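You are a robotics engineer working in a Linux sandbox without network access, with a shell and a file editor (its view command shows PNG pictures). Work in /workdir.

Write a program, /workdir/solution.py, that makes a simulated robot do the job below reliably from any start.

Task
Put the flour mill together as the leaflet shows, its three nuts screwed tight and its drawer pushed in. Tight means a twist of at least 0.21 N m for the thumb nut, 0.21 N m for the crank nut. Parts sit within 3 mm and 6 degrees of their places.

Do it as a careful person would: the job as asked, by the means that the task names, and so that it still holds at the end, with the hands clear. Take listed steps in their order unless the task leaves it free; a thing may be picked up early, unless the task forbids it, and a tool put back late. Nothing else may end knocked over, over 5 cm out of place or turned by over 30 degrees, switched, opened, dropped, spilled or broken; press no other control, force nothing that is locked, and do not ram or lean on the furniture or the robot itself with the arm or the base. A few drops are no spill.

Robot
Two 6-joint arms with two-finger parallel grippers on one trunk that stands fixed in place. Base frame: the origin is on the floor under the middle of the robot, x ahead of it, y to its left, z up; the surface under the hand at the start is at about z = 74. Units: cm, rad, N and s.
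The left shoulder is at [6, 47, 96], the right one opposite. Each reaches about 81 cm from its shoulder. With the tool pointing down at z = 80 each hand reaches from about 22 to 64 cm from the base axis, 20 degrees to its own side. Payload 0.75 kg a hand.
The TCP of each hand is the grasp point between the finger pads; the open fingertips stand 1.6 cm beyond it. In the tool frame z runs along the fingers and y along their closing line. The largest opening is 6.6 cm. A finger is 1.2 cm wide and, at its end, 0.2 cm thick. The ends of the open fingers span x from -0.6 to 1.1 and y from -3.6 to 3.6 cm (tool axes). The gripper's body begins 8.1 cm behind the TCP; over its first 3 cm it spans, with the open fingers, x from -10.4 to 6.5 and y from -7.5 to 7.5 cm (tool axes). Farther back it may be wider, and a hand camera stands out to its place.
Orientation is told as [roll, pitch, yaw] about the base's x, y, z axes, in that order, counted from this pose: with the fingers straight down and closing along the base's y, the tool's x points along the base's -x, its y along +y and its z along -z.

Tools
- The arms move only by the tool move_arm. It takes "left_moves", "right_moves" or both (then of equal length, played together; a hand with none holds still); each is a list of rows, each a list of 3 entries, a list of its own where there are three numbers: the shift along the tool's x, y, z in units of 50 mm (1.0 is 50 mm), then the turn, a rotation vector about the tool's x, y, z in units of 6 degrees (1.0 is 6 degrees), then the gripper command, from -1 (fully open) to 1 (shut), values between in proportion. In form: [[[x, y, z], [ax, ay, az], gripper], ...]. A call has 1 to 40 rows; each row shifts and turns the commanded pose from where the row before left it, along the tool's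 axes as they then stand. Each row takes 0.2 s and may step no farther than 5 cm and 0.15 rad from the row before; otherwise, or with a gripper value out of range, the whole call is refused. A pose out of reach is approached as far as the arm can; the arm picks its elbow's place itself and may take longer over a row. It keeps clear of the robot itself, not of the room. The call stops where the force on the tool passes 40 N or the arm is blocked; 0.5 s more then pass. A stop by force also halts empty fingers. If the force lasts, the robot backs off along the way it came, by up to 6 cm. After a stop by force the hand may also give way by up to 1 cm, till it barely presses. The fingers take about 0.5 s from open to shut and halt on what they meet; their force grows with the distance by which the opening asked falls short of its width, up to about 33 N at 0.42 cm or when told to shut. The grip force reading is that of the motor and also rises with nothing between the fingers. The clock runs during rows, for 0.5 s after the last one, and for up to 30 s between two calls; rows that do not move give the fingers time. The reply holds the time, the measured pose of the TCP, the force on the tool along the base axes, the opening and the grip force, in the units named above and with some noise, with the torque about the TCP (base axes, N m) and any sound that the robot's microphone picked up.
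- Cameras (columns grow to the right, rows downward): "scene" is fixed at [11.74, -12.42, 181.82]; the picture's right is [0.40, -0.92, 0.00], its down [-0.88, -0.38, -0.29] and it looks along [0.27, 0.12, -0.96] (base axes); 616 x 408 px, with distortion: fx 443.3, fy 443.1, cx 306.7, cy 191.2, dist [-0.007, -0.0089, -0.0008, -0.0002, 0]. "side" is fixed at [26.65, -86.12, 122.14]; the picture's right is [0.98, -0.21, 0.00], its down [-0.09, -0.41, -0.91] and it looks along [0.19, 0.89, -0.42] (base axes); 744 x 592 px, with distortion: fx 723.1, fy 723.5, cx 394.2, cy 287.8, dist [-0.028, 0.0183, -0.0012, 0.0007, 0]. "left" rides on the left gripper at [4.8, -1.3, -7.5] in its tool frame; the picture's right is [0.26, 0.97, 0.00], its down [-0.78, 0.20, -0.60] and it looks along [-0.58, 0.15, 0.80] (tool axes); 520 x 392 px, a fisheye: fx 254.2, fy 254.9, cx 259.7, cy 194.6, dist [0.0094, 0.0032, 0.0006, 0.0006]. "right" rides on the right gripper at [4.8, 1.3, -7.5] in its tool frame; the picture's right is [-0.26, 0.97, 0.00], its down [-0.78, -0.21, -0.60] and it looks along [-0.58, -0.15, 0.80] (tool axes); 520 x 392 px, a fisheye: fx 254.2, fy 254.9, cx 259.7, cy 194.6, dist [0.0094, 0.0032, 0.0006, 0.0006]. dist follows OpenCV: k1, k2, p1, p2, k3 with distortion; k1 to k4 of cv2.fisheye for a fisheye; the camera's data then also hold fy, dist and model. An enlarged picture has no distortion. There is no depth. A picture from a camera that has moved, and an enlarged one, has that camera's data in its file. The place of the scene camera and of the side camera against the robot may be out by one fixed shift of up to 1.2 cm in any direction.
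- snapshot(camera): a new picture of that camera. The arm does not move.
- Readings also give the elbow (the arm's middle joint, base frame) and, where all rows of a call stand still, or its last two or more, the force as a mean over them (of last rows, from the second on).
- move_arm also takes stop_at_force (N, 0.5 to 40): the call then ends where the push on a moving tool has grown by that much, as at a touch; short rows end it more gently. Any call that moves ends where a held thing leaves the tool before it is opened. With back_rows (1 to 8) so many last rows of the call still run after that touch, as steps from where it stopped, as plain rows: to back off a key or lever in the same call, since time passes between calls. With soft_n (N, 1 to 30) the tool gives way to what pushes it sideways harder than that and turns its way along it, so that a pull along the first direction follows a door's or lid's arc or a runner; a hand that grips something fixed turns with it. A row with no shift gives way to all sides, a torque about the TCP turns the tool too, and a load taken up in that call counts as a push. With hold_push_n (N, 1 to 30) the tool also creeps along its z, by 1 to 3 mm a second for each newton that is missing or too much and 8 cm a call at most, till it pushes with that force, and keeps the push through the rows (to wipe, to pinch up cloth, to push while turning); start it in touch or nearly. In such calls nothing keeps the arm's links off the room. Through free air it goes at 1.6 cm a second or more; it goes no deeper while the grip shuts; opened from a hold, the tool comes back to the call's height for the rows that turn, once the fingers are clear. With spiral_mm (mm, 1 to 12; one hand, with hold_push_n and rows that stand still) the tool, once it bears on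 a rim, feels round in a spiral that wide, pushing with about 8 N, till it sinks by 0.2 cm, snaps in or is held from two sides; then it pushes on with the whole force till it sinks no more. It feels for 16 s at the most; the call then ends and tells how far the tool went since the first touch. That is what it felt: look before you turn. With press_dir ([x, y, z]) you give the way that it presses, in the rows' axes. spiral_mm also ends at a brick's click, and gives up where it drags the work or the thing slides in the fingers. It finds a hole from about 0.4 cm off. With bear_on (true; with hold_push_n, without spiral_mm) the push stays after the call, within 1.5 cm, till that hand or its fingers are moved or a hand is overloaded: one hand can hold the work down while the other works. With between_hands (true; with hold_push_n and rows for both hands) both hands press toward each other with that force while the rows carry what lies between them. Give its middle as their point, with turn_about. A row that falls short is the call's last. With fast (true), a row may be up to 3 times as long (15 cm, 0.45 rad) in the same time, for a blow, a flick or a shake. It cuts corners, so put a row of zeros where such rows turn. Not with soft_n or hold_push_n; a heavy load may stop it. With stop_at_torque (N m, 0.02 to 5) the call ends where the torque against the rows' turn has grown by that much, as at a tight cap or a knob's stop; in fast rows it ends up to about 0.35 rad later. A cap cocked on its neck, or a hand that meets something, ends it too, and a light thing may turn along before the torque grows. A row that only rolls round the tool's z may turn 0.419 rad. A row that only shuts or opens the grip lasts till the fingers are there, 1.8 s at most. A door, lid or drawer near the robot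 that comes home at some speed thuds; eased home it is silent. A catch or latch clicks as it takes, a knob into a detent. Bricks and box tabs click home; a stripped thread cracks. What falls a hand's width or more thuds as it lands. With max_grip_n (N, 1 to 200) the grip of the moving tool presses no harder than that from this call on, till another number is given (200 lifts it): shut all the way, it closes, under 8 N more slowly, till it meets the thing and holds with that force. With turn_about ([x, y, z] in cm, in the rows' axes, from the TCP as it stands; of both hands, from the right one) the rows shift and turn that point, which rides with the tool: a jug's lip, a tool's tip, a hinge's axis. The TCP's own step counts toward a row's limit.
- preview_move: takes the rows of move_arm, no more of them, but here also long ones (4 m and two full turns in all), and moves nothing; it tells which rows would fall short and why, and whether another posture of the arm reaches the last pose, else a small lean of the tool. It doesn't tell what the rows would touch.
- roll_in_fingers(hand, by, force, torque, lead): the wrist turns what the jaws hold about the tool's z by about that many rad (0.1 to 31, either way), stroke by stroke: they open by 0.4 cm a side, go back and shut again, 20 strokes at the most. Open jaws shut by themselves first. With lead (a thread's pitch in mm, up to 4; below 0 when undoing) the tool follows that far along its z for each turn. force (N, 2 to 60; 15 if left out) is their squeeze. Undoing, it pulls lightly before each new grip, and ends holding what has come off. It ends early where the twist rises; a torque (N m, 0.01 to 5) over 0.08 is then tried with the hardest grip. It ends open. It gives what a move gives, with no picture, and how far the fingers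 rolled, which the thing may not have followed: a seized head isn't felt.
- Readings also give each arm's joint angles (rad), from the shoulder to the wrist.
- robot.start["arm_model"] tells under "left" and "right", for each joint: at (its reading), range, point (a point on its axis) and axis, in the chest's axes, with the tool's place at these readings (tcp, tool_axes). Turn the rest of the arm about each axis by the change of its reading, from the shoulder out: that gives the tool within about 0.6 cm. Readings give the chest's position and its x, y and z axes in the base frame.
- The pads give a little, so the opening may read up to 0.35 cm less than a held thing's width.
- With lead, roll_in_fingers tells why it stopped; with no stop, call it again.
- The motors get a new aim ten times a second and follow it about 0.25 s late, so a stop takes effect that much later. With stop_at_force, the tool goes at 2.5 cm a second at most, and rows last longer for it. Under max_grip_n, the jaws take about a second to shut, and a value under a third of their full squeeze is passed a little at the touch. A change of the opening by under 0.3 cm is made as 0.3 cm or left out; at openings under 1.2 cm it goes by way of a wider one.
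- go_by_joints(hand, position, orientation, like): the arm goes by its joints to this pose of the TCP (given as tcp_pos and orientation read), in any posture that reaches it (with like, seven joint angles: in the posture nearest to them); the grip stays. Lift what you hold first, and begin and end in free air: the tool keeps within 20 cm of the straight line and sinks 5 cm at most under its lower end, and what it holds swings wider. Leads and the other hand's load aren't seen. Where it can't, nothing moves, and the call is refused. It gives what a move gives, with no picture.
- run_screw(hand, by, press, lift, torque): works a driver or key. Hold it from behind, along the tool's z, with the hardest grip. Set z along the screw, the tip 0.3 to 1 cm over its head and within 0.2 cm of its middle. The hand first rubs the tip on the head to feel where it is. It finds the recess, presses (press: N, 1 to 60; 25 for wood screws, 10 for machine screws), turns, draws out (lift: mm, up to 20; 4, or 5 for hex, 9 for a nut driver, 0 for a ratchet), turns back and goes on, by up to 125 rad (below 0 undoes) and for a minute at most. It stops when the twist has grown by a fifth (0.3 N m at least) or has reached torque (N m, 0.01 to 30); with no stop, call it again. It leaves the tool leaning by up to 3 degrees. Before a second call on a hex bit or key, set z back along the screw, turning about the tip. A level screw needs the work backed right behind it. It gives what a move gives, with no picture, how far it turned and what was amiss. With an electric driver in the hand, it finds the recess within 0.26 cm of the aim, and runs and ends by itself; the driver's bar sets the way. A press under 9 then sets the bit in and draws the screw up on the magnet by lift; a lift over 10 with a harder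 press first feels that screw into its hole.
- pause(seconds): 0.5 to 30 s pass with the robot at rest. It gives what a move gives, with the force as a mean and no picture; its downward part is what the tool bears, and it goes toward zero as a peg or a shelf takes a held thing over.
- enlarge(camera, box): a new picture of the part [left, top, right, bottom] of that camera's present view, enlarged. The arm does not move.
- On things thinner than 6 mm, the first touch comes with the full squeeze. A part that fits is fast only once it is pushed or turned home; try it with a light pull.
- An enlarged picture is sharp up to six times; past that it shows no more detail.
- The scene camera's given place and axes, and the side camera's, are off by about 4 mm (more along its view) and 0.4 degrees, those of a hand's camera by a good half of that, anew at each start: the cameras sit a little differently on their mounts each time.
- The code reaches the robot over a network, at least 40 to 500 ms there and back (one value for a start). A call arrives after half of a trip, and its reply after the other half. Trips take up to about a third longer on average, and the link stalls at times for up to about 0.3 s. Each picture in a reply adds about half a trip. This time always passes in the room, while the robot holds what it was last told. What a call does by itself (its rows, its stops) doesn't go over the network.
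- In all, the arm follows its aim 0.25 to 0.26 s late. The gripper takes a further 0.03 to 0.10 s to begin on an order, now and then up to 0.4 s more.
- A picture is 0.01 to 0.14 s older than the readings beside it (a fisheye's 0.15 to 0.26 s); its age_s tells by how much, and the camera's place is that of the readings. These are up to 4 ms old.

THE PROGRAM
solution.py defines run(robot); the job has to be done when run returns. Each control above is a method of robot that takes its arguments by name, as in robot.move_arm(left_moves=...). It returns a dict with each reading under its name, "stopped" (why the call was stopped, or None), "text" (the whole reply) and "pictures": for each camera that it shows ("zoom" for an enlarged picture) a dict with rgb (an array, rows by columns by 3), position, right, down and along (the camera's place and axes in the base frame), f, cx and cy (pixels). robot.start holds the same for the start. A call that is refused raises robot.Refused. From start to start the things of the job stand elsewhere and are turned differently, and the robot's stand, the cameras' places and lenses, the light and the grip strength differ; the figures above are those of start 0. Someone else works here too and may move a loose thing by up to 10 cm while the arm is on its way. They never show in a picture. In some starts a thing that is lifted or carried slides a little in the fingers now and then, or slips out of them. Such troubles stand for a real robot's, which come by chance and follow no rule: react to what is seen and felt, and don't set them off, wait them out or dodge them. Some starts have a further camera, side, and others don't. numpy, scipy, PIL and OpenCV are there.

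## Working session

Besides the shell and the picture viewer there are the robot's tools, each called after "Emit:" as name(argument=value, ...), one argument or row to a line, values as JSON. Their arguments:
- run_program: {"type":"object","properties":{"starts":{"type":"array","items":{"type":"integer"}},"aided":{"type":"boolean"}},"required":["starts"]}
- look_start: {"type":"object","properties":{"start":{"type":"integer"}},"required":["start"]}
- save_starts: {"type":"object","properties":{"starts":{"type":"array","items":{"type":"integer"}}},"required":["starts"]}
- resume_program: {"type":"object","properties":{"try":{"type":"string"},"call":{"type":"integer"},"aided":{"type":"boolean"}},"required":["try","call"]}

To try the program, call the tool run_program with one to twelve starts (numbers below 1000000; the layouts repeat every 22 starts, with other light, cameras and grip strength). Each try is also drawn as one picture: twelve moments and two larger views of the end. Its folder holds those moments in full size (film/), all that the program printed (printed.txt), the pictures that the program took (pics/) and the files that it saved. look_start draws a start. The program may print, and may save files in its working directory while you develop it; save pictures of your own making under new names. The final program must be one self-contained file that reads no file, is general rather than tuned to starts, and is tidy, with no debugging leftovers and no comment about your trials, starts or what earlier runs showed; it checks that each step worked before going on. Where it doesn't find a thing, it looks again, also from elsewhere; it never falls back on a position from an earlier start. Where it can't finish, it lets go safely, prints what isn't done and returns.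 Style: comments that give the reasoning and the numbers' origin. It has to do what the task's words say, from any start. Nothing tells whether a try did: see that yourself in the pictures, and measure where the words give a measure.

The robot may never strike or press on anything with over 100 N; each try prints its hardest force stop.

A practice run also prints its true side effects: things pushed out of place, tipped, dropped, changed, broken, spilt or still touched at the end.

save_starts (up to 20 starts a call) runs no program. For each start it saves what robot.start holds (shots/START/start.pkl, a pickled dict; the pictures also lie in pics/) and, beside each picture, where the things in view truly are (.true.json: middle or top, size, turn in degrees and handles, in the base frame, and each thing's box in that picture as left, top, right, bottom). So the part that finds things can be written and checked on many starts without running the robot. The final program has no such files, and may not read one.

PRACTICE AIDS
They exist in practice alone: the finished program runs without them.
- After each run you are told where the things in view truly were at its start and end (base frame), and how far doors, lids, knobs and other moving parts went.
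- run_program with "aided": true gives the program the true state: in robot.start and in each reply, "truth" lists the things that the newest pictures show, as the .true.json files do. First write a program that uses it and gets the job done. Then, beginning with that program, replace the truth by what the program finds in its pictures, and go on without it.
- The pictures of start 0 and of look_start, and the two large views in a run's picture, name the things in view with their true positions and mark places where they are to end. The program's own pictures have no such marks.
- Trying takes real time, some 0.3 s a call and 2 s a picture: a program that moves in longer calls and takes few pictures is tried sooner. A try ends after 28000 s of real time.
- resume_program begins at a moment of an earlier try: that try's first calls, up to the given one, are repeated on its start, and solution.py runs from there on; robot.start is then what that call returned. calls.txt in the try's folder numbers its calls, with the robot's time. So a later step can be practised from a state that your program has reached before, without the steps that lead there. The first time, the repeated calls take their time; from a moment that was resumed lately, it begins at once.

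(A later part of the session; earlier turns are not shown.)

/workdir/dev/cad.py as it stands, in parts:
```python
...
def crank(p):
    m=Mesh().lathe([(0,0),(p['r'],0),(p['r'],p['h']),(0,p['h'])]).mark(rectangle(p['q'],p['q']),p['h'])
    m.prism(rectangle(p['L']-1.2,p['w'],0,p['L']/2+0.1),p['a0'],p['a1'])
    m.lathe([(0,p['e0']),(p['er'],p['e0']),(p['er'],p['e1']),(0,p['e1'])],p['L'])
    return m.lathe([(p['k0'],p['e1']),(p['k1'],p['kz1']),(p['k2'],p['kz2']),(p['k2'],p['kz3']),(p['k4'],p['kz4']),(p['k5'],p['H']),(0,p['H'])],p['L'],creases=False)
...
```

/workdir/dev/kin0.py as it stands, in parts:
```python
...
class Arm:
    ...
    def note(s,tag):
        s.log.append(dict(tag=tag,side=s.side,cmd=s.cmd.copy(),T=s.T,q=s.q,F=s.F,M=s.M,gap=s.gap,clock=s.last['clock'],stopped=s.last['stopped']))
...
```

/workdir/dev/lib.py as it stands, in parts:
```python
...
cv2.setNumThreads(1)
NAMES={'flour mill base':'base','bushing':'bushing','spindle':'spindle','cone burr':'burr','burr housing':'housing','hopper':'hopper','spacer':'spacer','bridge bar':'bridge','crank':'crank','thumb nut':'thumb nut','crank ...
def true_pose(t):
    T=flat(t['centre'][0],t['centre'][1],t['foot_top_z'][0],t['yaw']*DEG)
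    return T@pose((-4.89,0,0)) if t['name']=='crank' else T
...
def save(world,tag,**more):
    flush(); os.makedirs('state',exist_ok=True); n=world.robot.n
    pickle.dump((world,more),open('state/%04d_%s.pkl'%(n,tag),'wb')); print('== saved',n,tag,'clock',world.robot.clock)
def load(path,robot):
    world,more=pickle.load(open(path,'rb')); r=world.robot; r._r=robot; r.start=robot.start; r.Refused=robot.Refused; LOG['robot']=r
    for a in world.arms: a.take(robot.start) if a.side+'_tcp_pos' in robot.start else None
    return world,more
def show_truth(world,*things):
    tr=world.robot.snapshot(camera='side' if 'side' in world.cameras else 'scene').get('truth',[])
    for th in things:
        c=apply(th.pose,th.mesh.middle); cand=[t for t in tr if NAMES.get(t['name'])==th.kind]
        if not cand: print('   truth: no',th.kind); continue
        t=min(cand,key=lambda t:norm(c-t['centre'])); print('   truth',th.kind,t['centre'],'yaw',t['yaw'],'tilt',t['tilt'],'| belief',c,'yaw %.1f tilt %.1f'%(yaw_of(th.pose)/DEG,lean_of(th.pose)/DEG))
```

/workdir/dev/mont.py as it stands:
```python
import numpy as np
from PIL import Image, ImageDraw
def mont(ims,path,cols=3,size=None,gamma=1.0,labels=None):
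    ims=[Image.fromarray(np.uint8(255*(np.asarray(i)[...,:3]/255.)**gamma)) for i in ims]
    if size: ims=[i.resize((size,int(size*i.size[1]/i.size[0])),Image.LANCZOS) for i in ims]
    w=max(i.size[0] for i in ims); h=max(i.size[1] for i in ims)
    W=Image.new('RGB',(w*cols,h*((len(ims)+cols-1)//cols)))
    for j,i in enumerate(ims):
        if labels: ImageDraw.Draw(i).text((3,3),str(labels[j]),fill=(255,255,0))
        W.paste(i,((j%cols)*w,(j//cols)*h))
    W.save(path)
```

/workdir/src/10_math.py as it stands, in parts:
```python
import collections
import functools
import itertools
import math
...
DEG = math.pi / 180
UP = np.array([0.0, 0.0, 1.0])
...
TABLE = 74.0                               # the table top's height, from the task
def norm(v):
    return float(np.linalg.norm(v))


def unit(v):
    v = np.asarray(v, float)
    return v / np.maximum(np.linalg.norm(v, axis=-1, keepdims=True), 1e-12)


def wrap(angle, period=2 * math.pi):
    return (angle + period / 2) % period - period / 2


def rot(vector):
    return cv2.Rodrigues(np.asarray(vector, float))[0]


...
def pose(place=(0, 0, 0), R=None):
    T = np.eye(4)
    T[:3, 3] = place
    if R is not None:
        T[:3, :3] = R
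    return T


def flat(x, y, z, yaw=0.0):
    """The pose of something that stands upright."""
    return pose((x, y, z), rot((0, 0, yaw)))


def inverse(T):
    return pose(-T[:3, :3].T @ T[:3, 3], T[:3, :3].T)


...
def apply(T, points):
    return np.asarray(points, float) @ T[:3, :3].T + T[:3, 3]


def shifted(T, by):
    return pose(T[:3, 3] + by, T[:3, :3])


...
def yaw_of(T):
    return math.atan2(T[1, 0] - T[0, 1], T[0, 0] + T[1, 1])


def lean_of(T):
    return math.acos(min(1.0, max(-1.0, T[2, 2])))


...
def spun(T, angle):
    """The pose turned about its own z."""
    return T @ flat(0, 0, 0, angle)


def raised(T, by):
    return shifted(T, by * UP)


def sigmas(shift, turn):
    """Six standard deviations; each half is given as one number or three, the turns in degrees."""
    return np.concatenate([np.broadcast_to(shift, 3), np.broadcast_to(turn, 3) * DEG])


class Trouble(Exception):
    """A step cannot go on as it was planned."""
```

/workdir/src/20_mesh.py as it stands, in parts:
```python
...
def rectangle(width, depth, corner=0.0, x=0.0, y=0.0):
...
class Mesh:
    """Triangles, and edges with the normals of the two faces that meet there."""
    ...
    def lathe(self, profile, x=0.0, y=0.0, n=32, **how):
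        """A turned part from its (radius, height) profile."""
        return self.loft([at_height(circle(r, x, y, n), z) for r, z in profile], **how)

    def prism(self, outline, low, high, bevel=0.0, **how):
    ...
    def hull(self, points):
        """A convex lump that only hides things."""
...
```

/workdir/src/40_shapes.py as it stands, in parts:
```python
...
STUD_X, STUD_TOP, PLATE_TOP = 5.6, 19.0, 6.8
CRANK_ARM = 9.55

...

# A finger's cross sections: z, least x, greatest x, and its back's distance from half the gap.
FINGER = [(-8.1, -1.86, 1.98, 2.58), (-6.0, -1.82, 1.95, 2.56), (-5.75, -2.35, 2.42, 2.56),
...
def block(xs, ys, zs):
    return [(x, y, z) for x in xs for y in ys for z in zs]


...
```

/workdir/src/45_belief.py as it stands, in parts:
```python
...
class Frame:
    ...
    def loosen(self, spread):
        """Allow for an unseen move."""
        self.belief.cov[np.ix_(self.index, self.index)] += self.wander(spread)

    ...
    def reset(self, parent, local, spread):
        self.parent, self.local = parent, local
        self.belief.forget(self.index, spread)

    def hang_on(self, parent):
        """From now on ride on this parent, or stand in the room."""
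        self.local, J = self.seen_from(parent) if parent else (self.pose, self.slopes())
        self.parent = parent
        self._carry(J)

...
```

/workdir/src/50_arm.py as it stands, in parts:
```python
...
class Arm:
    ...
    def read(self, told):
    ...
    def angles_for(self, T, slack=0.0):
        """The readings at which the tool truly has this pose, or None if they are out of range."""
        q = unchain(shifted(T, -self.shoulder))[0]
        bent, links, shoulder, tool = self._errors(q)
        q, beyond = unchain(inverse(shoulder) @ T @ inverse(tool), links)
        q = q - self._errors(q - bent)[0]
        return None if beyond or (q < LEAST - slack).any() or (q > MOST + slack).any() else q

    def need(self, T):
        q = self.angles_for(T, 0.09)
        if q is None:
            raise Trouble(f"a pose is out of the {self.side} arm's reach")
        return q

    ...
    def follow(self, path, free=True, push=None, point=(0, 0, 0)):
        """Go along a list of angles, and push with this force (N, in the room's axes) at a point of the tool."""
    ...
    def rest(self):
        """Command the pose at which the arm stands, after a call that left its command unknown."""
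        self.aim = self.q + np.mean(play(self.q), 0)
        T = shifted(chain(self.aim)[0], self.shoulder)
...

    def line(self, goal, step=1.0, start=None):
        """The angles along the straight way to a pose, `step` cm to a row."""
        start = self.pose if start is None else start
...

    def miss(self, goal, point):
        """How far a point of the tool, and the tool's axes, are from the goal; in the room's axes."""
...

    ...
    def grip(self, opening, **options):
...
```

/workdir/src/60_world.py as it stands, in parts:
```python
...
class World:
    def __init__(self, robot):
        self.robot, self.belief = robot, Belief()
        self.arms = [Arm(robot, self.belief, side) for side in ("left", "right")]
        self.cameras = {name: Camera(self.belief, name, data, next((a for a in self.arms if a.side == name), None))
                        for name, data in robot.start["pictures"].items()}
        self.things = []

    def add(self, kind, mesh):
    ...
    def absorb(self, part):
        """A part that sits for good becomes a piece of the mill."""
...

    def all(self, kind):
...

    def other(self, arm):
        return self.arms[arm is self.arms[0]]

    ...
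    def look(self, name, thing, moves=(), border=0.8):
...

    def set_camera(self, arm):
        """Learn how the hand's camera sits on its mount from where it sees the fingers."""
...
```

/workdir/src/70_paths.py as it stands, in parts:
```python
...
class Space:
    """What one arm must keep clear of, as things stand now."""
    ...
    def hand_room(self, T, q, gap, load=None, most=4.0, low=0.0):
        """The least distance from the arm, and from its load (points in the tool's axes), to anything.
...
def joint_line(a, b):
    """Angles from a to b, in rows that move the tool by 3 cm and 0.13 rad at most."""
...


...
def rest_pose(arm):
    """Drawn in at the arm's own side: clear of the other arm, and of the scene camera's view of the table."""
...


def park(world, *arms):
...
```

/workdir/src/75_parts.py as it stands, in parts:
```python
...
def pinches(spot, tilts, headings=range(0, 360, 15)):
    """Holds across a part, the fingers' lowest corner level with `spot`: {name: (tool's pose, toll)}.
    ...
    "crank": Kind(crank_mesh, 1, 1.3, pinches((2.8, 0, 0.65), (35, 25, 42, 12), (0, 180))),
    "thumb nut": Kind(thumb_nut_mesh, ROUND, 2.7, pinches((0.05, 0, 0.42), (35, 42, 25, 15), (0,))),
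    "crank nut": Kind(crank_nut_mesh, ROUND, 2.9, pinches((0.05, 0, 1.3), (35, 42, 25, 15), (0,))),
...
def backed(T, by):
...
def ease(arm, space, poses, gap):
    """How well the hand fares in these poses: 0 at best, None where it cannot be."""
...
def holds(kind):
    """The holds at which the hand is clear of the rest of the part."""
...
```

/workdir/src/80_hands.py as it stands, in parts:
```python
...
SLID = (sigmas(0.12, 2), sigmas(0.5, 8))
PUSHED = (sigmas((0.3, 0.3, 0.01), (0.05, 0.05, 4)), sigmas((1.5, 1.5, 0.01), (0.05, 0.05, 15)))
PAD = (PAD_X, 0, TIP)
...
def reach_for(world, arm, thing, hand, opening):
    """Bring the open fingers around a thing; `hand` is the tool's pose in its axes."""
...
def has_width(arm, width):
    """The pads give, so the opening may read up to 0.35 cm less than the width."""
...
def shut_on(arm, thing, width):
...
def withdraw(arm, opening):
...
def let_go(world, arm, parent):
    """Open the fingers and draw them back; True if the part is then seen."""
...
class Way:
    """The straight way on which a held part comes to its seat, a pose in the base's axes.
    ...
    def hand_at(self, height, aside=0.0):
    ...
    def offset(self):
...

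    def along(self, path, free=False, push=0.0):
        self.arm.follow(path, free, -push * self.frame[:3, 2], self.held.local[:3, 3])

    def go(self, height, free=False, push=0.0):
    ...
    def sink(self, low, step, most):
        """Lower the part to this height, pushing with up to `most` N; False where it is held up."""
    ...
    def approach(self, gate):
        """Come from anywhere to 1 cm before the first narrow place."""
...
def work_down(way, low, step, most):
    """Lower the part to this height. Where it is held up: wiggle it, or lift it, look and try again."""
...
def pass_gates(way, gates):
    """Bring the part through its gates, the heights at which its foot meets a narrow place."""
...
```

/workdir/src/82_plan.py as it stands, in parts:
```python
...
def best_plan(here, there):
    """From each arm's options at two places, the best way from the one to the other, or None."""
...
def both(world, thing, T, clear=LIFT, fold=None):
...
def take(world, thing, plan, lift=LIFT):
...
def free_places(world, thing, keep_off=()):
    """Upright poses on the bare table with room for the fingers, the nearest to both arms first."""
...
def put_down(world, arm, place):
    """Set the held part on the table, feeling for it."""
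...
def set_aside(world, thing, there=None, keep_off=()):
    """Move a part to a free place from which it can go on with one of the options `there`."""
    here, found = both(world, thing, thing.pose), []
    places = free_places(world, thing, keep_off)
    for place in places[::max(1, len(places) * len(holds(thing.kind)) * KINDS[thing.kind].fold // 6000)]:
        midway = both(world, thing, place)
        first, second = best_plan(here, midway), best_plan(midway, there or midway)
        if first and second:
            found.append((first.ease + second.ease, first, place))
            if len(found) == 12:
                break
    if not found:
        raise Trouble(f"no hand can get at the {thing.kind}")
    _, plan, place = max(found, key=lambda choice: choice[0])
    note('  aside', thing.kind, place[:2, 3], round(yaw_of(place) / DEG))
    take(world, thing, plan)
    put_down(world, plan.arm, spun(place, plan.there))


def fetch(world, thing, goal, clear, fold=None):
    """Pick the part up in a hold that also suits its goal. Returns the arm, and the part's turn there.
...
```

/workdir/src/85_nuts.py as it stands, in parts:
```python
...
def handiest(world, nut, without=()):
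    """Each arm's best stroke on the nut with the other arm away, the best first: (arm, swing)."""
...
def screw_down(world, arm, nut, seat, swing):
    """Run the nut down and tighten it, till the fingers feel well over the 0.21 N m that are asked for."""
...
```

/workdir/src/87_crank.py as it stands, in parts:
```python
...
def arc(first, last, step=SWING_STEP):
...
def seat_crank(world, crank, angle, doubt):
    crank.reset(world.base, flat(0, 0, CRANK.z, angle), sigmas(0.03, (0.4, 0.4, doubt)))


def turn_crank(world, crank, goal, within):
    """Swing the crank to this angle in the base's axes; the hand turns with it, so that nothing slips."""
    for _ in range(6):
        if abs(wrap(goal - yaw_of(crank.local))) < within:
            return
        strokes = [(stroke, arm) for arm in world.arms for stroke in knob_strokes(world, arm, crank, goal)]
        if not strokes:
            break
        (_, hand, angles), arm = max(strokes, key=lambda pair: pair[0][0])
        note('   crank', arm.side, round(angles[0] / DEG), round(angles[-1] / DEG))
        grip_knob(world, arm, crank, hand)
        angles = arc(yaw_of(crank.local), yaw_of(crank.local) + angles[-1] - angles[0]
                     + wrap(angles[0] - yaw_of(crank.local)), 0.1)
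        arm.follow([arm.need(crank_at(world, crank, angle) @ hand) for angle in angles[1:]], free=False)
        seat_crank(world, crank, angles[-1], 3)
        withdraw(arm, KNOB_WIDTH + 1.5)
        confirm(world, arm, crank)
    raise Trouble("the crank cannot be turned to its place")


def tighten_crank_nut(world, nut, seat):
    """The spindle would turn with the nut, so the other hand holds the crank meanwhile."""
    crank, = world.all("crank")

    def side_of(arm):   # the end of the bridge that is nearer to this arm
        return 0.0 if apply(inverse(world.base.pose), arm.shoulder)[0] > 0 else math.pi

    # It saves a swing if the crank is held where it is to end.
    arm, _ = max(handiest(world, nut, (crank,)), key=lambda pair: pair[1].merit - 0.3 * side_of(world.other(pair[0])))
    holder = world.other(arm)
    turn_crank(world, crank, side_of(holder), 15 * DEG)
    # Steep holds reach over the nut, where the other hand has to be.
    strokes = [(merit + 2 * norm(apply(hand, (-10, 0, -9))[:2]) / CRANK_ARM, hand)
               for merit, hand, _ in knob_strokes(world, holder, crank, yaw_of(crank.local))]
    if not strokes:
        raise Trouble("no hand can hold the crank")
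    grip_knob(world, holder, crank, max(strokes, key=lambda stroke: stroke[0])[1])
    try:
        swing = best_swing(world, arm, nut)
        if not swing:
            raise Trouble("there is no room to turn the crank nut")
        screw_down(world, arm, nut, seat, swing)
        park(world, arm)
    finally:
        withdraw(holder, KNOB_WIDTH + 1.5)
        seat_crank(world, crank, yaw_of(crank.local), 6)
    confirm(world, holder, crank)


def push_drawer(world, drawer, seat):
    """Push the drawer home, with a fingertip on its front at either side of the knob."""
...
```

```bash
cd /workdir; python3 - <<'E'
def sub(f,a,b,n=1):
    s=open(f).read(); assert s.count(a)>=1,(f,a); open(f,'w').write(s.replace(a,b) if n==0 else s.replace(a,b,n))
sub('src/87_crank.py','''        angles = arc(yaw_of(crank.local), yaw_of(crank.local) + angles[-1] - angles[0]
                     + wrap(angles[0] - yaw_of(crank.local)), 0.1)
''','''        angles = arc(angles[0] + wrap(yaw_of(crank.local) - angles[0]), angles[-1], 0.1)
''')
sub('src/87_crank.py','flat(0, 0, CRANK.z, angle)','flat(0, 0, CRANK_FOOT, angle)')
sub('src/40_shapes.py','CRANK_ARM = 9.55','CRANK_ARM, CRANK_FOOT = 9.55, 18.45')
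sub('src/40_shapes.py','''# A finger's cross sections''','''def leaflet_mesh():
    """A stiff sheet that faces -y and leans back on its stand."""
    sheet = pose((0, 0.1, 13.05), rot((55 * DEG, 0, 0)))
    return Mesh().prism(rectangle(42, 31.9), 0, 0.5, place=sheet).hull(block((-15, 15), (-8, 9.6), (0, 0.3)))


def pusher_mesh():
    """Another kit's pushers stand next to the parts, higher than any of them."""
    return Mesh().lathe([(0, 0), (0.4, 0), (0.4, 8.3), (2.2, 8.3), (2.2, 9.0), (0, 9.0)])


# A finger's cross sections''')
E
cat > src/88_base.py <<'E'
# ---------------------------------------------------------------------------
# Moving the base. It is too heavy to lift, but slides when led by a stud.
# ---------------------------------------------------------------------------

STUD_HOLDS = pinches((0, 0, PLATE_TOP + 2.5), (42, 35, 50))
FOOT = np.array([(x, y, 0) for x in np.linspace(-8.5, 8.5, 18) for y in np.linspace(-6.2, 6.2, 13)])
RUN_IN = np.array([(x, y, 0) for x in np.linspace(-4, 4, 9) for y in np.linspace(-22, -7, 16)])  # the drawer's


def crowded(thing, points, room):
    """Whether the thing, as far as it is lower than the mill, comes this near to points on the table."""
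    cloud = apply(thing.pose, thing.cloud)
    cloud = cloud[cloud[:, 2] < TABLE + 8]
    return cKDTree(cloud[:, :2]).query(points[:, :2], distance_upper_bound=room)[0].min() < room


def awkwardness(world, T):
    """How badly the base stands at T: mostly the cm by which the work lies beyond easy reach."""
    def far(arm, x):
        return norm((apply(T, (x, 0, 0)) - arm.shoulder)[:2])

    # With the hand tilted, an arm works well up to 70 cm from its shoulder, and just manages 73.
    feeder = min(world.arms, key=lambda arm: norm(arm.shoulder - world.all("spindle")[0].pose[:3, 3]))
    over = sum(max(0.0, far(arm, 0) - 69.5) for arm in world.arms)
    over += max(0.0, far(feeder, -STUD_X) - 72.5, far(feeder, STUD_X) - 72.5)
    # The drawer has to be pushed away from a shoulder, over a clear table.
    facing = max(unit((T[:3, 3] - arm.shoulder) * (1, 1, 0)) @ T[:3, 1] for arm in world.arms)
    blocked = any(crowded(t, apply(T, RUN_IN), 1.0) for t in world.things if t.kind in ("board", "leaflet"))
    return over + 40 * max(0.0, 0.6 - facing) + 20 * blocked


def base_moves(T):
    """Shifts along the studs' line by the leading stud, and turns about one stud by the other: (stud, poses)."""
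    for side in (-1, 1):
        for length in range(2, 13):
            yield side * STUD_X, [T @ pose((side * d, 0, 0)) for d in arc(0, length, 1.5)]
        for angle in np.arange(30, 121, 15) * DEG:
            for turn in (angle, -angle):
                yield side * STUD_X, [T @ flat(-side * STUD_X, 0, 0, a) @ pose((side * STUD_X, 0, 0)) for a in arc(0, turn, 0.15)]


def stud_hold(world, stud, path, without):
    """The best (ease, arm, hand) to lead the base along. The pads would slip, so the stud has to go the way they close."""
    motion = unit(apply(inverse(path[0]) @ path[1], (stud, 0, 0)) - (stud, 0, 0))
    plans = []
    for arm in world.arms:
        now, later = (Space(world, arm, without=(world.other(arm), *without, *more)) for more in ((), (world.base,)))
        for hand, toll in STUD_HOLDS.values():
            hand = shifted(hand, (stud, 0, 0))
            if abs(hand[:3, 1] @ motion) > 0.85:
                eases = [ease(arm, now, [path[0] @ hand, backed(path[0] @ hand, HOVER)], 4.0),
                         ease(arm, later, [T @ hand for T in path] + [backed(path[-1] @ hand, 3.0)], 4.0)]
                if None not in eases:
                    plans.append((min(eases) - toll + 8 * (abs(hand[:3, 1] @ motion) - 1), arm, hand))
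    return max(plans, key=lambda plan: plan[0], default=None)


def drag(world, arm, hand, path):
    base = world.base
    park(world, world.other(arm))
    reach_for(world, arm, base, hand, 4.0)
    shut_on(arm, base, 0.65)
    start, push = base.pose @ inverse(path[0]), 4.0
    for before, after in zip(path, path[1:]):
        goal = start @ after @ hand
        forward = unit(apply(after @ hand, PAD) - apply(before @ hand, PAD))
        while True:
            arm.follow(arm.line(goal, 0.6), False, push * forward, PAD)
            behind = arm.miss(goal, PAD)[:3] @ forward
            note('   drag', round(push), round(behind, 2), arm.gap, arm.reply[arm.side + "_ft_force"])
            push += float(np.clip(3 * behind, -3, 4))
            if behind < 0.8:
                break
            if push > 30 or not has_width(arm, 0.65):
                raise Trouble("the base does not slide")
    arm.follow([arm.q], free=False)
    base.reset(None, flat(*(arm.pose @ inverse(hand))[:2, 3], TABLE, yaw_of(start @ path[-1])), PUSHED[1])
    withdraw(arm, 4.0)


def place_base(world):
    """Where the base stands too far off for one arm, or with its opening turned away, move it first."""
    base = world.base
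    for _ in range(6):
        now, choices = awkwardness(world, base.pose), []
        for stud, path in base_moves(base.pose):
            swept = np.concatenate([apply(T, FOOT) for T in path[1:]])
            # A move has to be worth its trouble, and the more so for each part that is in its way.
            gain = now - awkwardness(world, path[-1]) - 1.2 - 0.1 * len(path)
            if gain > 0 and world.on_table(apply(path[-1], FOOT)[:, :2]):
                inside = [t for t in world.things if t is not base and crowded(t, swept, 0.8)]
                if all(KINDS[t.kind].holds for t in inside):
                    choices.append((gain - 0.7 * len(inside), stud, path, inside, swept))
        for gain, stud, path, inside, swept in sorted(choices, key=lambda choice: -choice[0]):
            plan = stud_hold(world, stud, path, inside) if gain > 0 else None
            if plan:
                break
        else:
            return
        note('base move', round(now, 1), round(gain, 1), stud, path[-1][:2, 3], round(yaw_of(path[-1]) / DEG), [t.kind for t in inside], plan[1].side)
        if inside:
            set_aside(world, inside[0], keep_off=[swept])
        else:
            drag(world, plan[1], plan[2], path)
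            park(world, plan[1])
            base.known = False
            find_all(world)
E
cat > src/90_job.py <<'E'
# ---------------------------------------------------------------------------
# The job
# ---------------------------------------------------------------------------

# The leaflet's steps. seat: the part's foot in the base's axes, from the heights of what lies under it;
# gates: how far above that it meets the tip of a stud, a shoulder or a hole; low: where the hand lets go.
Step = collections.namedtuple("Step", "name kind seat gates low", defaults=(0.0,))
STEPS = [
    Step("lower bushing", "bushing", (0, 0, 5.75), [1.05]),
    Step("spindle", "spindle", (0, 0, 5.85), [1.8]),
    Step("cone burr", "burr", (0, 0, 8.2), [13.15, 2.45]),
    Step("burr housing", "housing", (0, 0, PLATE_TOP), [12.2]),
    Step("first spacer", "spacer", (STUD_X, 0, 7.56), [11.44]),
    Step("second spacer", "spacer", (-STUD_X, 0, 7.56), [11.44]),
    Step("hopper", "hopper", (0, 0, 10.72), [10.6, 0.68]),
    Step("bridge", "bridge", (0, 0, 16.36), [5.0, 2.64]),
    Step("upper bushing", "bushing", (0, 0, 16.31), [5.04, 1.05]),
    Step("first thumb nut", "thumb nut", (-STUD_X, 0, 17.36), [1.64], 0.65),
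    Step("second thumb nut", "thumb nut", (STUD_X, 0, 17.36), [1.64], 0.65),
    Step("crank", "crank", (0, 0, CRANK_FOOT), [2.9, 1.77]),
    Step("crank nut", "crank nut", (0, 0, 20.25), [1.1], 0.65),
    Step("drawer", "drawer", (0, -2.16, 1.2), [9.5], 4.2),
]
TRIES = 6


class Fitting:
    """One step of the leaflet, with what is known about it from one try to the next."""

    def __init__(self, world, step):
        self.world, self.step = world, step
        self.thing = self.way = None
        self.on = False
        self.axes = pose(R=rot((math.pi / 2, 0, 0))) if step.kind == "drawer" else np.eye(4)
        self.fold = 4 if step.kind == "crank" else KINDS[step.kind].fold

    @property
    def seat(self):
        world, yaw = self.world, 0.0
        if self.step.kind == "spindle":  # its square is set so that either hand can bring the crank straight on
            left, right = (apply(inverse(world.base.pose), arm.shoulder) for arm in world.arms)
            yaw = np.angle(sum(np.exp(4j * math.atan2(y, x)) for x, y, _ in (left, right))) / 4
        elif self.step.kind in ("burr", "crank"):
            yaw = yaw_of(world.all("spindle")[0].local)
        return flat(*self.step.seat, yaw)

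    @property
    def course(self):
        """The pose at which the hand lets go, and the shift from there to where the way begins."""
        frame, step = self.world.base.pose @ self.seat, self.step
        out = (frame @ self.axes)[:3, 2]
        return shifted(frame, step.low * out), (step.gates[0] + 2.5 - step.low) * out

    def choose(self):
        """Of two like parts, the one that is easier to bring; the one on this stud's side is preferred."""
        world = self.world
        loose = [thing for thing in world.all(self.step.kind) if thing.parent is None]
        if len(loose) == 1:
            return loose[0]
        there = both(world, loose[0], *self.course)

        def worth(thing):
            plan = best_plan(both(world, thing, thing.pose), there)
            aside = apply(inverse(world.base.pose), thing.pose[:3, 3])[0]
            return (plan.ease if plan else -20) + 0.01 * self.step.seat[0] * aside
        return max(loose, key=worth)

    def way_for(self, arm, turn):
        # The drawer has 0.4 cm of room above it; it is carried in at half of that.
        return Way(self.world, arm, raised(spun(self.seat, turn), 0.2 * (self.step.kind == "drawer")), self.axes)

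    def take_up(self):
        """Get the part into a hand, and onto its way."""
        world, thing, gate = self.world, self.thing, self.step.gates[0]
        if thing.parent is world.base:    # it is stuck on its way
            here = both(world, thing, thing.pose, 0 * UP)
            plan = best_plan(here, here)
            if not plan:
                raise Trouble(f"no hand can get at the {thing.kind}")
            take(world, thing, plan, 0 * UP)
            now = yaw_of(inverse(world.base.pose @ self.seat) @ thing.pose)
            self.way = self.way_for(plan.arm, now - wrap(now, 2 * math.pi / self.fold))
            return
        if thing.parent is not None and not self.way.is_open(self.step.low, gate + 2.5):
            put_down(world, thing.parent, free_places(world, thing)[0])    # it has slid, and needs a new hold
        if thing.parent is None:
            self.way = self.way_for(*fetch(world, thing, *self.course, self.fold))
        self.way.approach(gate)
        if not self.way.is_open(self.step.low, gate + 1.0):
            raise Trouble(f"the {thing.kind} has slid in the fingers")

    def put_on(self):
        world, thing, step = self.world, self.thing, self.step
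        self.take_up()
        way = self.way
        pass_gates(way, step.gates)
        if "nut" in step.kind:   # it stops where its thread takes
            way.sink(step.low - 0.1, 0.5, 3.0)
        else:
            work_down(way, step.low + 0.25, 1.5, 6.0)
            way.go(step.low - 0.1, push=2.0 * (step.low == 0))
        note('   seat', way.offset[:3], way.offset[3:] / DEG)
        if not let_go(world, way.arm, world.base):
            thing.known = False
            raise Trouble(f"the {thing.kind} is not seen in its place")
        self.check()

    def check(self):
        """The part is to sit within 3 mm and 6 degrees; once seen there, it is known to rest on its seat."""
        thing, step = self.thing, self.step
        x, y, height = apply(inverse(self.seat @ self.axes), thing.local[:3, 3])
        note('   check', step.name, round(x, 2), round(y, 2), round(height, 2), round(lean_of(thing.local) / DEG, 1), round(yaw_of(thing.local) / DEG))
        if math.hypot(x, y) > 0.5 or lean_of(thing.local) > 8 * DEG or height > step.low + (0.5 if step.low else 0.25):
            raise Trouble(f"the {thing.kind} is not home")
        place = apply(self.seat @ self.axes, (0, 0, height if step.low else 0))
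        thing.reset(self.world.base, flat(*place, yaw_of(thing.local)), sigmas((0.03, 0.03, 0.03), (0.25, 0.25, 2)))
        self.on = True

    def secure(self):
        world, thing, kind = self.world, self.thing, self.step.kind
        if kind == "thumb nut":
            arm, swing = handiest(world, thing)[0]
            park(world, world.other(arm))
            screw_down(world, arm, thing, self.seat, swing)
        elif kind == "crank nut":
            tighten_crank_nut(world, thing, self.seat)
        elif kind == "drawer":
            push_drawer(world, thing, self.seat)
        if "nut" in kind:
            thing.local = self.seat
        if kind not in ("spindle", "crank"):     # these two go on turning
            world.absorb(thing)

    def sort_out(self):
        """After a mishap: get the hands free of the work, and learn where the part is now."""
        world, thing, way = self.world, self.thing, self.way
        for arm in world.arms:
            if arm.held and holds_still(world, arm):
                if way and way.arm is arm and norm(way.offset[:2]) < 1.5 and way.height < self.step.gates[0] + 1.0:
                    way.aside = np.zeros(3)
                    way.go(self.step.gates[0] + 1.5)
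                continue
            if arm.held:
                arm.held.hang_on(None)
                arm.held.known, arm.held = False, None
            get_clear(world, arm)
        if thing and not thing.known and way and not self.on:
            self.seek_on_way()

    def seek_on_way(self):
        """A part that left the fingers over its place has slid down to its seat, or to one of its gates."""
        world, thing, way = self.world, self.thing, self.way
        for name in (way.arm.side, "side", "scene"):
            for height in [self.step.low] + self.step.gates if name in world.cameras else []:
                thing.reset(world.base, way.seat @ self.axes @ pose(height * UP) @ inverse(self.axes), SLID[0])
                if world.look(name, thing, SLID[1:]) and thing.support > 0.45:
                    thing.known = True
                    return
        thing.hang_on(None)

    def attempt(self):
        find_all(self.world)
        if not self.thing or self.thing.parent is None:
            self.thing = self.choose()
        if not self.on and self.thing.parent is self.world.base:
            with contextlib.suppress(Trouble):
                self.check()
        if not self.on:
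            self.put_on()
        self.secure()


def holds_still(world, arm):
    return (has_width(arm, KINDS[arm.held.kind].width)
            and world.look(arm.side, arm.held, SLID + (sigmas(1.2, 20),), 2.0))


def get_clear(world, arm):
    """Open an empty hand, and draw it back from whatever it is near."""
    if arm.opening == 0:
        arm.grip(arm.gap + 1.5)
    if Space(world, arm).hand_room(arm.pose, arm.q, arm.gap) < 1.0:
        arm.follow(arm.line(raised(backed(arm.pose, 3.0), 0.5), 0.6), free=False)


def keep_at(name, attempt, sort_out):
    for left in range(TRIES - 1, -1, -1):
        try:
            if left < TRIES - 1:
                sort_out()
            return attempt()
        except Trouble as trouble:
            if not left:
                raise
            print(f"{name}: {trouble}; trying again")


def prepare(world):
    """Fold the arms away, out of the cameras' view, and learn how the hands' cameras sit."""
    for arm in world.arms:
        arm.rest()
        high = raised(arm.pose, max(0.0, 107 - arm.pose[2, 3]))
        arm.follow(arm.line(high, 2.5) + joint_line(arm.need(high), arm.need(rest_pose(arm))))
        world.set_camera(arm)


def leave(world):
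    """Set down whatever is still in a hand, and take the hands away."""
    for arm in world.arms:
        with contextlib.suppress(Trouble, IndexError):
            if arm.held:
                put_down(world, arm, free_places(world, arm.held)[0])
        with contextlib.suppress(Trouble):
            if not arm.held:
                get_clear(world, arm)
                park(world, arm)


def run(robot):
    world, to_do = World(robot), list(STEPS)

    def all_clear():
        for arm in world.arms:
            get_clear(world, arm)
        find_all(world)

    try:
        prepare(world)
        keep_at("base", lambda: (find_all(world), place_base(world)), all_clear)
        while to_do:
            note('#####', to_do[0].name, world)
            fitting = Fitting(world, to_do[0])
            keep_at(to_do[0].name, fitting.attempt, fitting.sort_out)
            to_do.pop(0)
        keep_at("crank", lambda: turn_crank(world, world.all("crank")[0], 0.0, 2.5 * DEG), all_clear)
        print("The mill is put together.")
    except Trouble as trouble:
        print(f"Stopped: {trouble}. Not done: {', '.join(step.name for step in to_do) or 'aligning the crank'}.")
    leave(world)
E
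python3 - <<'E'
def sub(f,a,b,n=1):
    s=open(f).read(); assert s.count(a)>=1,(f,a); open(f,'w').write(s.replace(a,b) if n==0 else s.replace(a,b,n))
sub('/workdir/src/10_math.py','import collections\n','import collections\nimport contextlib\n')
sub('/workdir/src/80_hands.py','''    def along(self, path''','''    def is_open(self, *heights):
        """Whether the hand, as it holds the part now, can be at these heights."""
        space = Space(self.world, self.arm)
        poses = [self.hand_at(height) for height in heights]
        path = [self.arm.angles_for(T, 0.05) for T in poses]
        return all(q is not None and space.hand_room(T, q, self.arm.gap, low=1.0) > 0.3 for T, q in zip(poses, path))

    def along(self, path''')
sub('/workdir/src/60_world.py','''        self.things = []
''','''        self.things, self.base = [], None
        self.table = None     # the hull of all that has been seen to stand on it
''')
sub('/workdir/src/60_world.py','''    def other(self, arm):''','''    def on_table(self, points):
        return (points @ self.table.equations[:, :2].T + self.table.equations[:, 2]).max() < 2.0

    def other(self, arm):''')
E
```

```text
(no output)
```

```bash
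cd /workdir; python3 - <<'E'
s=open('dev/lib.py').read()
s+='''
def note(*args):
    if args and isinstance(args[-1],World):
        w=args[-1]; print(*args[:-1],'clock',getattr(w.robot,'clock',0),flush=True)
        if isinstance(w.robot,Counted): save(w,args[1].replace(' ','_'))
    else: print(*args,flush=True)
_add=World.add
def _named(self,kind,mesh):
    mesh.name=kind; return _add(self,kind,mesh)
World.add=_named
_joined=Mesh.joined
def _j(self,other,T):
    m=_joined(self,other,T); m.name='mill'; return m
Mesh.joined=_j
NAMES['flour mill leaflet']='leaflet'
def truth_find(w,truth=None):
    """Stand-in for find_all."""
    if w.things and all(t.known for t in w.things): return
    if truth is None:
        park(w,*[a for a in w.arms if not a.held])
        truth=w.robot.snapshot(camera='scene')['truth']
    truth=[t for t in truth if t['name'] in NAMES]
    if not w.things:
        if isinstance(w.robot,Counted): truth+=[t for t in w.robot.start['truth'] if t['name'] in NAMES and t['name'] not in [u['name'] for u in truth]]
        for t in truth: w.add(NAMES[t['name']],KINDS[NAMES[t['name']]].mesh())
        w.base=w.all('base')[0]
        if not w.all('leaflet'):
            b=[t for t in truth if NAMES[t['name']]=='base'][0]; w.add('leaflet',leaflet_mesh())
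            truth.append(dict(name='flour mill leaflet',centre=[b['centre'][0]+18.5,b['centre'][1]-19,0],foot_top_z=[74,0],yaw=-90,tilt=0))
    for th in w.things:
        if th.known: continue
        c=[t for t in truth if NAMES[t['name']]==th.kind and not any(o.known and norm(o.pose[:3,3]-true_pose(t)[:3,3])<1 for o in w.all(th.kind)) and t['foot_top_z'][0]<77]
        if not c or c[0]['tilt']>10: raise Trouble('truth: %s is lost %s'%(th.kind,c))
        th.reset(None,true_pose(c[0]),sigmas((.3,.3,.01),(.05,.05,1.5))); th.known=True
    if w.table is None: w.table=ConvexHull(np.concatenate([apply(t.pose,t.cloud)[:,:2] for t in w.things if t.kind!='leaflet']+[[(w.base.pose[0,3]+dx,w.base.pose[1,3]-60) for dx in (-15,10)]]))
if 'find_all' not in globals(): find_all=truth_find
'''
open('dev/lib.py','w').write(s)
E
cat > solution.py <<'E'
import sys; sys.path.insert(0,'/workdir/dev')
import lib
from lib import *
def run(robot):
    w,more=load(glob.glob('/workdir/runs/039_start0/state/*snug.pkl')[0],robot)
    b=w.base
    nuts=w.all('thumb nut')
    for t in list(w.things):
        if t.parent is b and t.kind!='spindle' and t is not nuts[0]: w.absorb(t)
    l=w.add('leaflet',leaflet_mesh()); l.reset(None,flat(64.9,-21.7,74,-89*DEG),PUSHED[0]); l.known=True
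    w.table=ConvexHull([(27,-60),(27,45),(60,45),(60,-60)])
    b.loosen(PUSHED[1]); print(w.look('side',b),w.look('scene',b)); show_truth(w,b)
    f=Fitting(w,STEPS[9]); f.thing=nuts[0]; f.on=True
    keep_at('nut',f.attempt,f.sort_out); show_truth(w,b)
    for step in STEPS[11:]:
        note('#####',step.name,w)
        f=Fitting(w,step); lib.TRIES=2; keep_at(step.name,f.attempt,f.sort_out); show_truth(w,f.thing,b)
    note('#####','end',w)
    turn_crank(w,w.all('crank')[0],0.0,2.5*DEG); leave(w)
E
python3 -c "
import sys; sys.path.insert(0,'dev')
from lib import *
for k in ('crank','drawer','bridge','thumb nut','crank nut','hopper'): print(k,holds(k))"
```

```text
crank [(0, 35), (0, 25), (0, 42), (0, 12), (180, 25), (180, 12)]
drawer [(90, 35), (90, 25), (90, 42), (90, 12), (270, 35), (270, 25), (270, 42), (270, 12)]
bridge [(0, 35), (0, 25), (0, 42), (0, 15)]
thumb nut [(0, 35), (0, 42), (0, 25), (0, 15)]
crank nut [(0, 35), (0, 42), (0, 25), (0, 15)]
hopper [(90, 0), (90, 20), (90, -20), (-90, 0), (-90, 20), (-90, -20)]
```

Emit:
resume_program(
  try="039_start0",
  call=750,
  aided=true,
)

```text
start 0: the program crashed; ended at 1126 s after 92 calls; force stops 0; side effects: none; picture: runs/042_start0/film.png
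truly, at the start (base frame, cm): flour mill base middle [46.5, -2.0, 83.5], turned -92.0 degrees; flour drawer middle [38.0, -36.5, 76.2], turned 87.0 degrees; bushing middle [46.3, 39.1, 76.9], turned -93.0 degrees; bushing middle [46.0, 33.1, 76.9], turned -93.0 degrees; spindle middle [52.5, 22.8, 82.1], turned -93.0 degrees; cone burr middle [45.1, 25.7, 77.6], turned -93.0 degrees; burr housing middle [29.4, -10.7, 76.3], turned -30.0 degrees; hopper middle [39.7, -24.7, 76.6], turned -153.0 degrees; spacer middle [53.8, 38.8, 80.4], turned -93.0 degrees; spacer middle [53.5, 32.8, 80.4], turned -93.0 degrees; bridge bar middle [38.5, 33.5, 77.2], turned -93.0 degrees; crank middle [48.8, -26.3, 76.9], turned 87.0 degrees; thumb nut middle [34.8, 11.6, 74.7], turned 65.0 degrees; thumb nut middle [30.4, 1.7, 74.7], turned -32.0 degrees; crank nut middle [38.4, 21.5, 77.3], turned 87.0 degrees; mill parts board middle [45.9, 30.1, 76.0], turned -93.0 degrees
truly, at the end (base frame, cm): flour mill base middle [47.2, -2.8, 83.5], turned -90.0 degrees; flour drawer middle [38.0, -36.5, 76.2], turned 87.0 degrees; bushing middle [47.2, -2.9, 91.3], turned 129.0 degrees; spindle middle [47.2, -2.9, 87.6], turned -180.0 degrees; cone burr middle [47.3, -2.9, 83.8], turned -180.0 degrees; burr housing middle [47.2, -2.9, 83.1], turned 90.0 degrees; hopper middle [47.3, -2.9, 87.3], turned -91.0 degrees; spacer middle [47.2, 2.8, 86.0], turned 178.0 degrees; spacer middle [47.2, -8.4, 86.0], turned -177.0 degrees; bridge bar middle [47.2, -2.8, 90.9], turned 90.0 degrees; crank middle [54.1, -12.9, 75.9], turned -119.0 degrees; thumb nut middle [47.2, 2.8, 92.1], turned -78.0 degrees; thumb nut middle [47.2, -8.4, 92.1], turned -5.0 degrees; crank nut middle [38.4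, 21.5, 77.3], turned 87.0 degrees; pusher middle [36.1, -63.8, 79.6], turned -90.0 degrees; pusher middle [44.1, -63.8, 79.6], turned -90.0 degrees
not seen in the hand; trying again
   fit 829 crank     ri f 254 sup 0.31 odd 1.4 n  248 d [ 0.2  0.   0.1  0.1  0.  -0.3] 0.17s
   fit 832 crank     ri f 362 sup 0.27 odd 5.7 n  243 d [-0.1  5.4  0.2  7.5 -0.5  0.1] 0.13s
   fit 833 crank     ri f 254 sup 0.24 odd 1.5 n  184 d [ 1.6 -0.3 -0.1  1.8  0.2  0.1] 0.14s
   fit 834 crank     ri f 254 sup 0.20 odd 8.3 n  246 d [-0.5  8.9  4.2 -2.6  3.1 -4.4] 0.12s
   fit 835 crank     si f4309 sup 0.18 odd 4.2 n  311 d [-0.3 -3.2 -2.6  1.6 -4.8 -1.6] 0.13s
   fit 835 crank     si f4309 sup 0.23 odd 3.9 n  249 d [-1.7 -1.8 18.5 -6.5  1.9 -9.8] 0.14s
   fit 836 crank     si f4309 sup 0.20 odd 5.9 n  260 d [-1.  -7.  -0.5  2.1  2.  -2.6] 0.16s
   fit 836 crank     si f4309 sup 0.27 odd 4.4 n  229 d [  6.7 -10.1  -8.7  -0.7 -23.5 -12.8] 0.10s
   fit 837 crank     si f4309 sup 0.17 odd 4.8 n  277 d [-1.7 -4.8  1.6 -2.4  2.3 -3.5] 0.14s
   fit 838 crank     sc f2675 sup 0.28 odd 3.2 n  221 d [-1.2 -3.  -1.1  0.4  3.4  0.9] 0.20s
   fit 838 crank     sc f2675 sup 0.34 odd 3.3 n  189 d [  3.5  -5.5   0.    6.  -13.8  20.3] 0.13s
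   fit 839 crank     sc f2675 sup 0.20 odd 1.7 n  183 d [-1.1  0.1  0.4 -2.   0.3 -2.1] 0.16s
   fit 839 crank     sc f2675 sup 0.26 odd 3.6 n  200 d [  3.4 -15.6  -7.3  -8.2  -2.4   2.3] 0.12s
   fit 840 crank     sc f2675 sup 0.21 odd 3.4 n  182 d [-0.1  2.3  1.3 -5.3 -0.1  0.7] 0.16s
   fit 840 crank     sc f2675 sup 0.28 odd 3.2 n  194 d [  2.5 -10.  -11.1  -9.1  -5.1   4.6] 0.14s
Traceback (most recent call last):
  File "solution.py", line 17, in run
    f=Fitting(w,step); lib.TRIES=2; keep_at(step.name,f.attempt,f.sort_out); show_truth(w,f.thing,b)
                                    ~~~~~~~^^^^^^^^^^^^^^^^^^^^^^^^^^^^^^^^
  File "/workdir/src/90_job.py", line 191, in keep_at
    return attempt()
  File "/workdir/src/90_job.py", line 162, in attempt
    find_all(self.world)
    ~~~~~~~~^^^^^^^^^^^^
  File "/workdir/dev/lib.py", line 98, in truth_find
    if not c or c[0]['tilt']>10: raise Trouble('truth: %s is lost %s'%(th.kind,c))
                                 ^^^^^^^^^^^^^^^^^^^^^^^^^^^^^^^^^^^^^^^^^^^^^^^^^
lib.Trouble: truth: crank is lost [{'name': 'crank', 'centre': [54.1, -12.9, 75.9], 'size': [11.9, 2.6, 5.8], 'yaw': -119.0, 'tilt': 84, 'foot_top_z': [73.4, 78.5]}]
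```

```bash
cd /workdir; cut -c1-150 runs/042_start0/printed.txt | head -70; ls runs/042_start0/ov | tr '\n' ' '
```

```text
   fit 752 mill      si f2154 sup 0.59 odd 1.6 n  497 d [ 0.2  0.5  0.3 -0.2 -0.1 -0. ] 0.26s
   fit 753 mill      sc f2090 sup 0.59 odd 2.9 n  328 d [ 0.1 -0.6  0.5 -0.5  0.   0. ] 0.24s
True True
   truth base [47.2, -2.8, 83.5] yaw -90.0 tilt 0 | belief [47.37 -2.9  83.51] yaw -90.3 tilt 0.1
   fit 760 mill      le f 254 sup 0.61 odd 1.3 n  550 d [ 0.7  0.9 -0.2  0.  -0.   0.1] 0.24s
   fit 761 mill      le f 708 sup 0.61 odd 2.8 n  380 d [-0.9  0.3  0.2  0.   0.2  0.6] 0.17s
   fit 761 thumb nut le f 708 sup 0.66 odd 3.6 n  233 d [-0.4  0.2  0.  -0.  -0.2 -0. ] 0.04s
   swing left [ 97.5  60.   22.5 -15. ] idle [0.07 0.04 0.07]
   fit 769 mill      le f 540 sup 0.67 odd 2.1 n  389 d [0.2 0.5 0.3 0.1 0.2 0.3] 0.11s
   fit 769 thumb nut le f 540 sup 0.71 odd 2.4 n  211 d [-0.2  0.3 -0.3 -0.1 -0.1 -0. ] 0.03s
   stroke 0 h 0.05 gap 2.67 twist 0.07
   stroke 0 h 0.04 gap 2.71 twist 0.36
   stroke 0 h 0.03 gap 2.51 twist 0.54
   fit 777 mill      le f 745 sup 0.54 odd 2.8 n  367 d [ 1.8 -1.2  0.2 -0.3 -0.4 -0.6] 0.32s
   fit 777 thumb nut le f 745 sup 0.68 odd 1.5 n  238 d [ 0.1 -0.1  0.3 -0.   0.   0. ] 0.06s
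   truth base [47.2, -2.8, 83.5] yaw -90.0 tilt 0 | belief [47.44 -2.93 83.51] yaw -90.0 tilt 0.0
##### crank clock 1040.3
== saved 778 crank clock 1040.3
  take crank right (180, 25) -1.14 0 0
   fit 784 leaflet   ri f 254 sup 0.80 odd 1.1 n   62 d [ 0.1 -3.6 -0.2 -0.   0.  -0.5] 0.09s
   fit 784 drawer    ri f 254 sup 0.52 odd 2.3 n   91 d [ 0.8  2.4 -0.7  0.  -0.1  0.1] 0.04s
   fit 784 drawer    ri f 254 sup 0.58 odd 1.6 n   88 d [ 0.3  3.4 -1.2 -0.1 -0.1  0.8] 0.05s
   fit 784 crank     ri f 254 sup 0.65 odd 3.1 n  308 d [ 1.8  2.6 -0.9  0.2 -0.1  0. ] 0.05s
   fit 785 crank     ri f 442 sup 0.68 odd 1.7 n  371 d [-0.3  0.1  0.   0.1  0.1  0. ] 0.06s
   fit 788 crank     ri f 290 sup 0.70 odd 1.3 n  370 d [ 0.4 -0.1  0.1  0.1  0.   0. ] 0.12s
   fit 795 crank     ri f 254 sup 0.62 odd 1.6 n  247 d [-1.7  0.5  0.8 -0.6  0.  -0.5] 0.12s
   fit 798 mill      ri f 254 sup 0.59 odd 1.1 n  144 d [ 0.1 -0.2 -0.6  0.1 -0.  -0. ] 0.24s
   fit 799 crank     ri f 254 sup 0.58 odd 1.2 n  255 d [ 0.1 -0.1  0.2  0.3  0.1  0.2] 0.18s
   fit 799 mill      ri f 254 sup 0.61 odd 0.7 n  142 d [-0.2  0.1 -0.3  0.1  0.  -0. ] 0.19s
   fit 799 spindle   ri f 254 sup 0.35 odd 0.7 n   35 d [ 0.1 -0.1  0.1 -0.1 -0.1 -0.5] 0.06s
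  gate 2.9
   fit 802 crank     ri f 254 sup 0.60 odd 0.6 n  252 d [-0.   0.1  0.   0.2  0.   0.1] 0.18s
   fit 802 mill      ri f 254 sup 0.64 odd 0.6 n  135 d [ 0.1 -0.1 -0.3  0.  -0.  -0. ] 0.16s
   fit 802 spindle   ri f 254 sup 0.35 odd 0.3 n   40 d [ 0.  -0.1  0.  -0.  -0.  -0.4] 0.05s
      over [-0.06 -0.06  3.43] [0.3  0.03 0.3 ]
      over [0.04 0.07 3.21] [0.53 0.04 0.47]
      sink 3.21 -> 2.91 push 0 [0.02 0.06 3.08] [0.57 0.15 0.37] [12.4, 10.1, 1.9]
      sink 3.08 -> 2.78 push 0 [-0.    0.07  3.08] [0.71 0.39 0.23] [11.4, 10.1, 2.9]
      sink 3.08 -> 2.78 push 2 [0.01 0.04 3.07] [0.35 0.14 0.18] [-8.9, -6.4, 0.6]
      wiggle [0.24 0.15 2.97] [ 0.16 -0.39 -0.11]
   blocked at 2.965073334241552
   fit 812 crank     ri f 254 sup 0.43 odd 3.1 n  249 d [-0.6 -0.1  0.4  0.2 -0.   0.2] 0.14s
   fit 812 mill      ri f 254 sup 0.62 odd 0.7 n  138 d [ 0.1  0.1 -0.3  0.  -0.  -0. ] 0.16s
   fit 812 spindle   ri f 254 sup 0.31 odd 0.2 n   34 d [ 0.   0.   0.  -0.  -0.  -0.3] 0.05s
      over [0.03 0.01 3.26] [ 0.34 -0.1   0.51]
      sink 3.26 -> 2.96 push 0 [0.02 0.   3.04] [0.39 0.01 0.46] [12.5, 10.4, 0.6]
      sink 3.04 -> 2.74 push 0 [-0.04  0.02  3.04] [0.58 0.36 0.41] [13.0, 10.4, 2.2]
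      sink 3.04 -> 2.74 push 2 [-0.03  0.04  3.06] [0.58 0.25 0.24] [2.1, 1.6, 4.9]
      wiggle [0.31 0.18 3.02] [ 0.45 -0.27 -0.07]
   blocked at 3.018332900173334
   fit 821 crank     ri f 254 sup 0.42 odd 2.1 n  252 d [ 0.2 -0.1  0.4  0.2  0.1  0. ] 0.18s
   fit 821 mill      ri f 254 sup 0.61 odd 0.7 n  137 d [-0.3 -0.  -0.  -0.   0.   0.1] 0.18s
   fit 821 spindle   ri f 254 sup 0.25 odd 0.1 n   22 d [ 0. -0. -0. -0. -0. -0.] 0.06s
      over [0.14 0.12 3.48] [0.19 0.33 0.04]
      over [0.15 0.15 3.25] [ 0.19  0.33 -0.09]
      sink 3.25 -> 2.95 push 0 [0.11 0.12 3.14] [ 0.14  0.27 -0.07] [-1.9, -1.7, 0.5]
      sink 3.14 -> 2.84 push 0 [0.09 0.16 3.1 ] [ 0.19  0.33 -0.1 ] [0.7, 0.6, 2.7]
      sink 3.10 -> 2.80 push 2 [0.19 0.15 2.7 ] [-0.06 -0.09 -0.17] [-7.6, -5.7, 1.4]
  gate 1.77
   fit 828 crank     ri f 254 sup 0.30 odd 1.0 n  248 d [-0.   0.   0.  -0.1 -0.  -0.3] 0.18s
crank: the crank is not seen in the hand; trying again
   fit 829 crank     ri f 254 sup 0.31 odd 1.4 n  248 d [ 0.2  0.   0.1  0.1  0.  -0.3] 0.17s
   fit 832 crank     ri f 362 sup 0.27 odd 5.7 n  243 d [-0.1  5.4  0.2  7.5 -0.5  0.1] 0.13s
   fit 833 crank     ri f 254 sup 0.24 odd 1.5 n  184 d [ 1.6 -0.3 -0.1  1.8  0.2  0.1] 0.14s
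   fit 834 crank     ri f 254 sup 0.20 odd 8.3 n  246 d [-0.5  8.9  4.2 -2.6  3.1 -4.4] 0.12s
   fit 835 crank     si f4309 sup 0.18 odd 4.2 n  311 d [-0.3 -3.2 -2.6  1.6 -4.8 -1.6] 0.13s
   fit 835 crank     si f4309 sup 0.23 odd 3.9 n  249 d [-1.7 -1.8 18.5 -6.5  1.9 -9.8] 0.14s
   fit 836 crank     si f4309 sup 0.20 odd 5.9 n  260 d [-1.  -7.  -0.5  2.1  2.  -2.6] 0.16s
   fit 836 crank     si f4309 sup 0.27 odd 4.4 n  229 d [  6.7 -10.1  -8.7  -0.7 -23.5 -12.8] 0.10s
   fit 837 crank     si f4309 sup 0.17 odd 4.8 n  277 d [-1.7 -4.8  1.6 -2.4  2.3 -3.5] 0.14s
0752.jpg 0753.jpg 0760.jpg 0761.jpg 0769.jpg 0777.jpg 0784.jpg 0785.jpg 0788.jpg 0795.jpg 0798.jpg 0799.jpg 0802.jpg 0812.jpg 0821.jpg 0828.jpg 0829.jpg 0832.jpg 0833.jpg 0834.jpg 0835.jpg 0836.jpg 0837.jpg 0838.jpg 0839.jpg 
```

```bash
cd /workdir; cat dev/ovm.py; python3 dev/ovm.py 042_start0 795 802 812 828 832 835
```

```text
import sys,glob; sys.path.insert(0,'/workdir/dev')
from mont import *
run=sys.argv[1]; ids=sys.argv[2:]
fs=sorted(glob.glob(f'/workdir/runs/{run}/ov/*.jpg'))
num=lambda f:int(f[-8:-4])
if len(ids)==1 and '-' in ids[0]:
    a,b=map(int,ids[0].split('-')); fs=[f for f in fs if a<=num(f)<=b]
else: fs=[min(fs,key=lambda f:abs(num(f)-int(i))) for i in ids]
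cols=2 if len(fs)<=4 else 3 if len(fs)<=9 else 4 if len(fs)<=16 else 5
def sq(f):
    im=Image.open(f); s=(1400//cols)/max(im.size); return im.resize((int(im.size[0]*s),int(im.size[1]*s)),Image.LANCZOS)
mont([sq(f) for f in fs[:25]],'/workdir/pics/m.png',cols)
```

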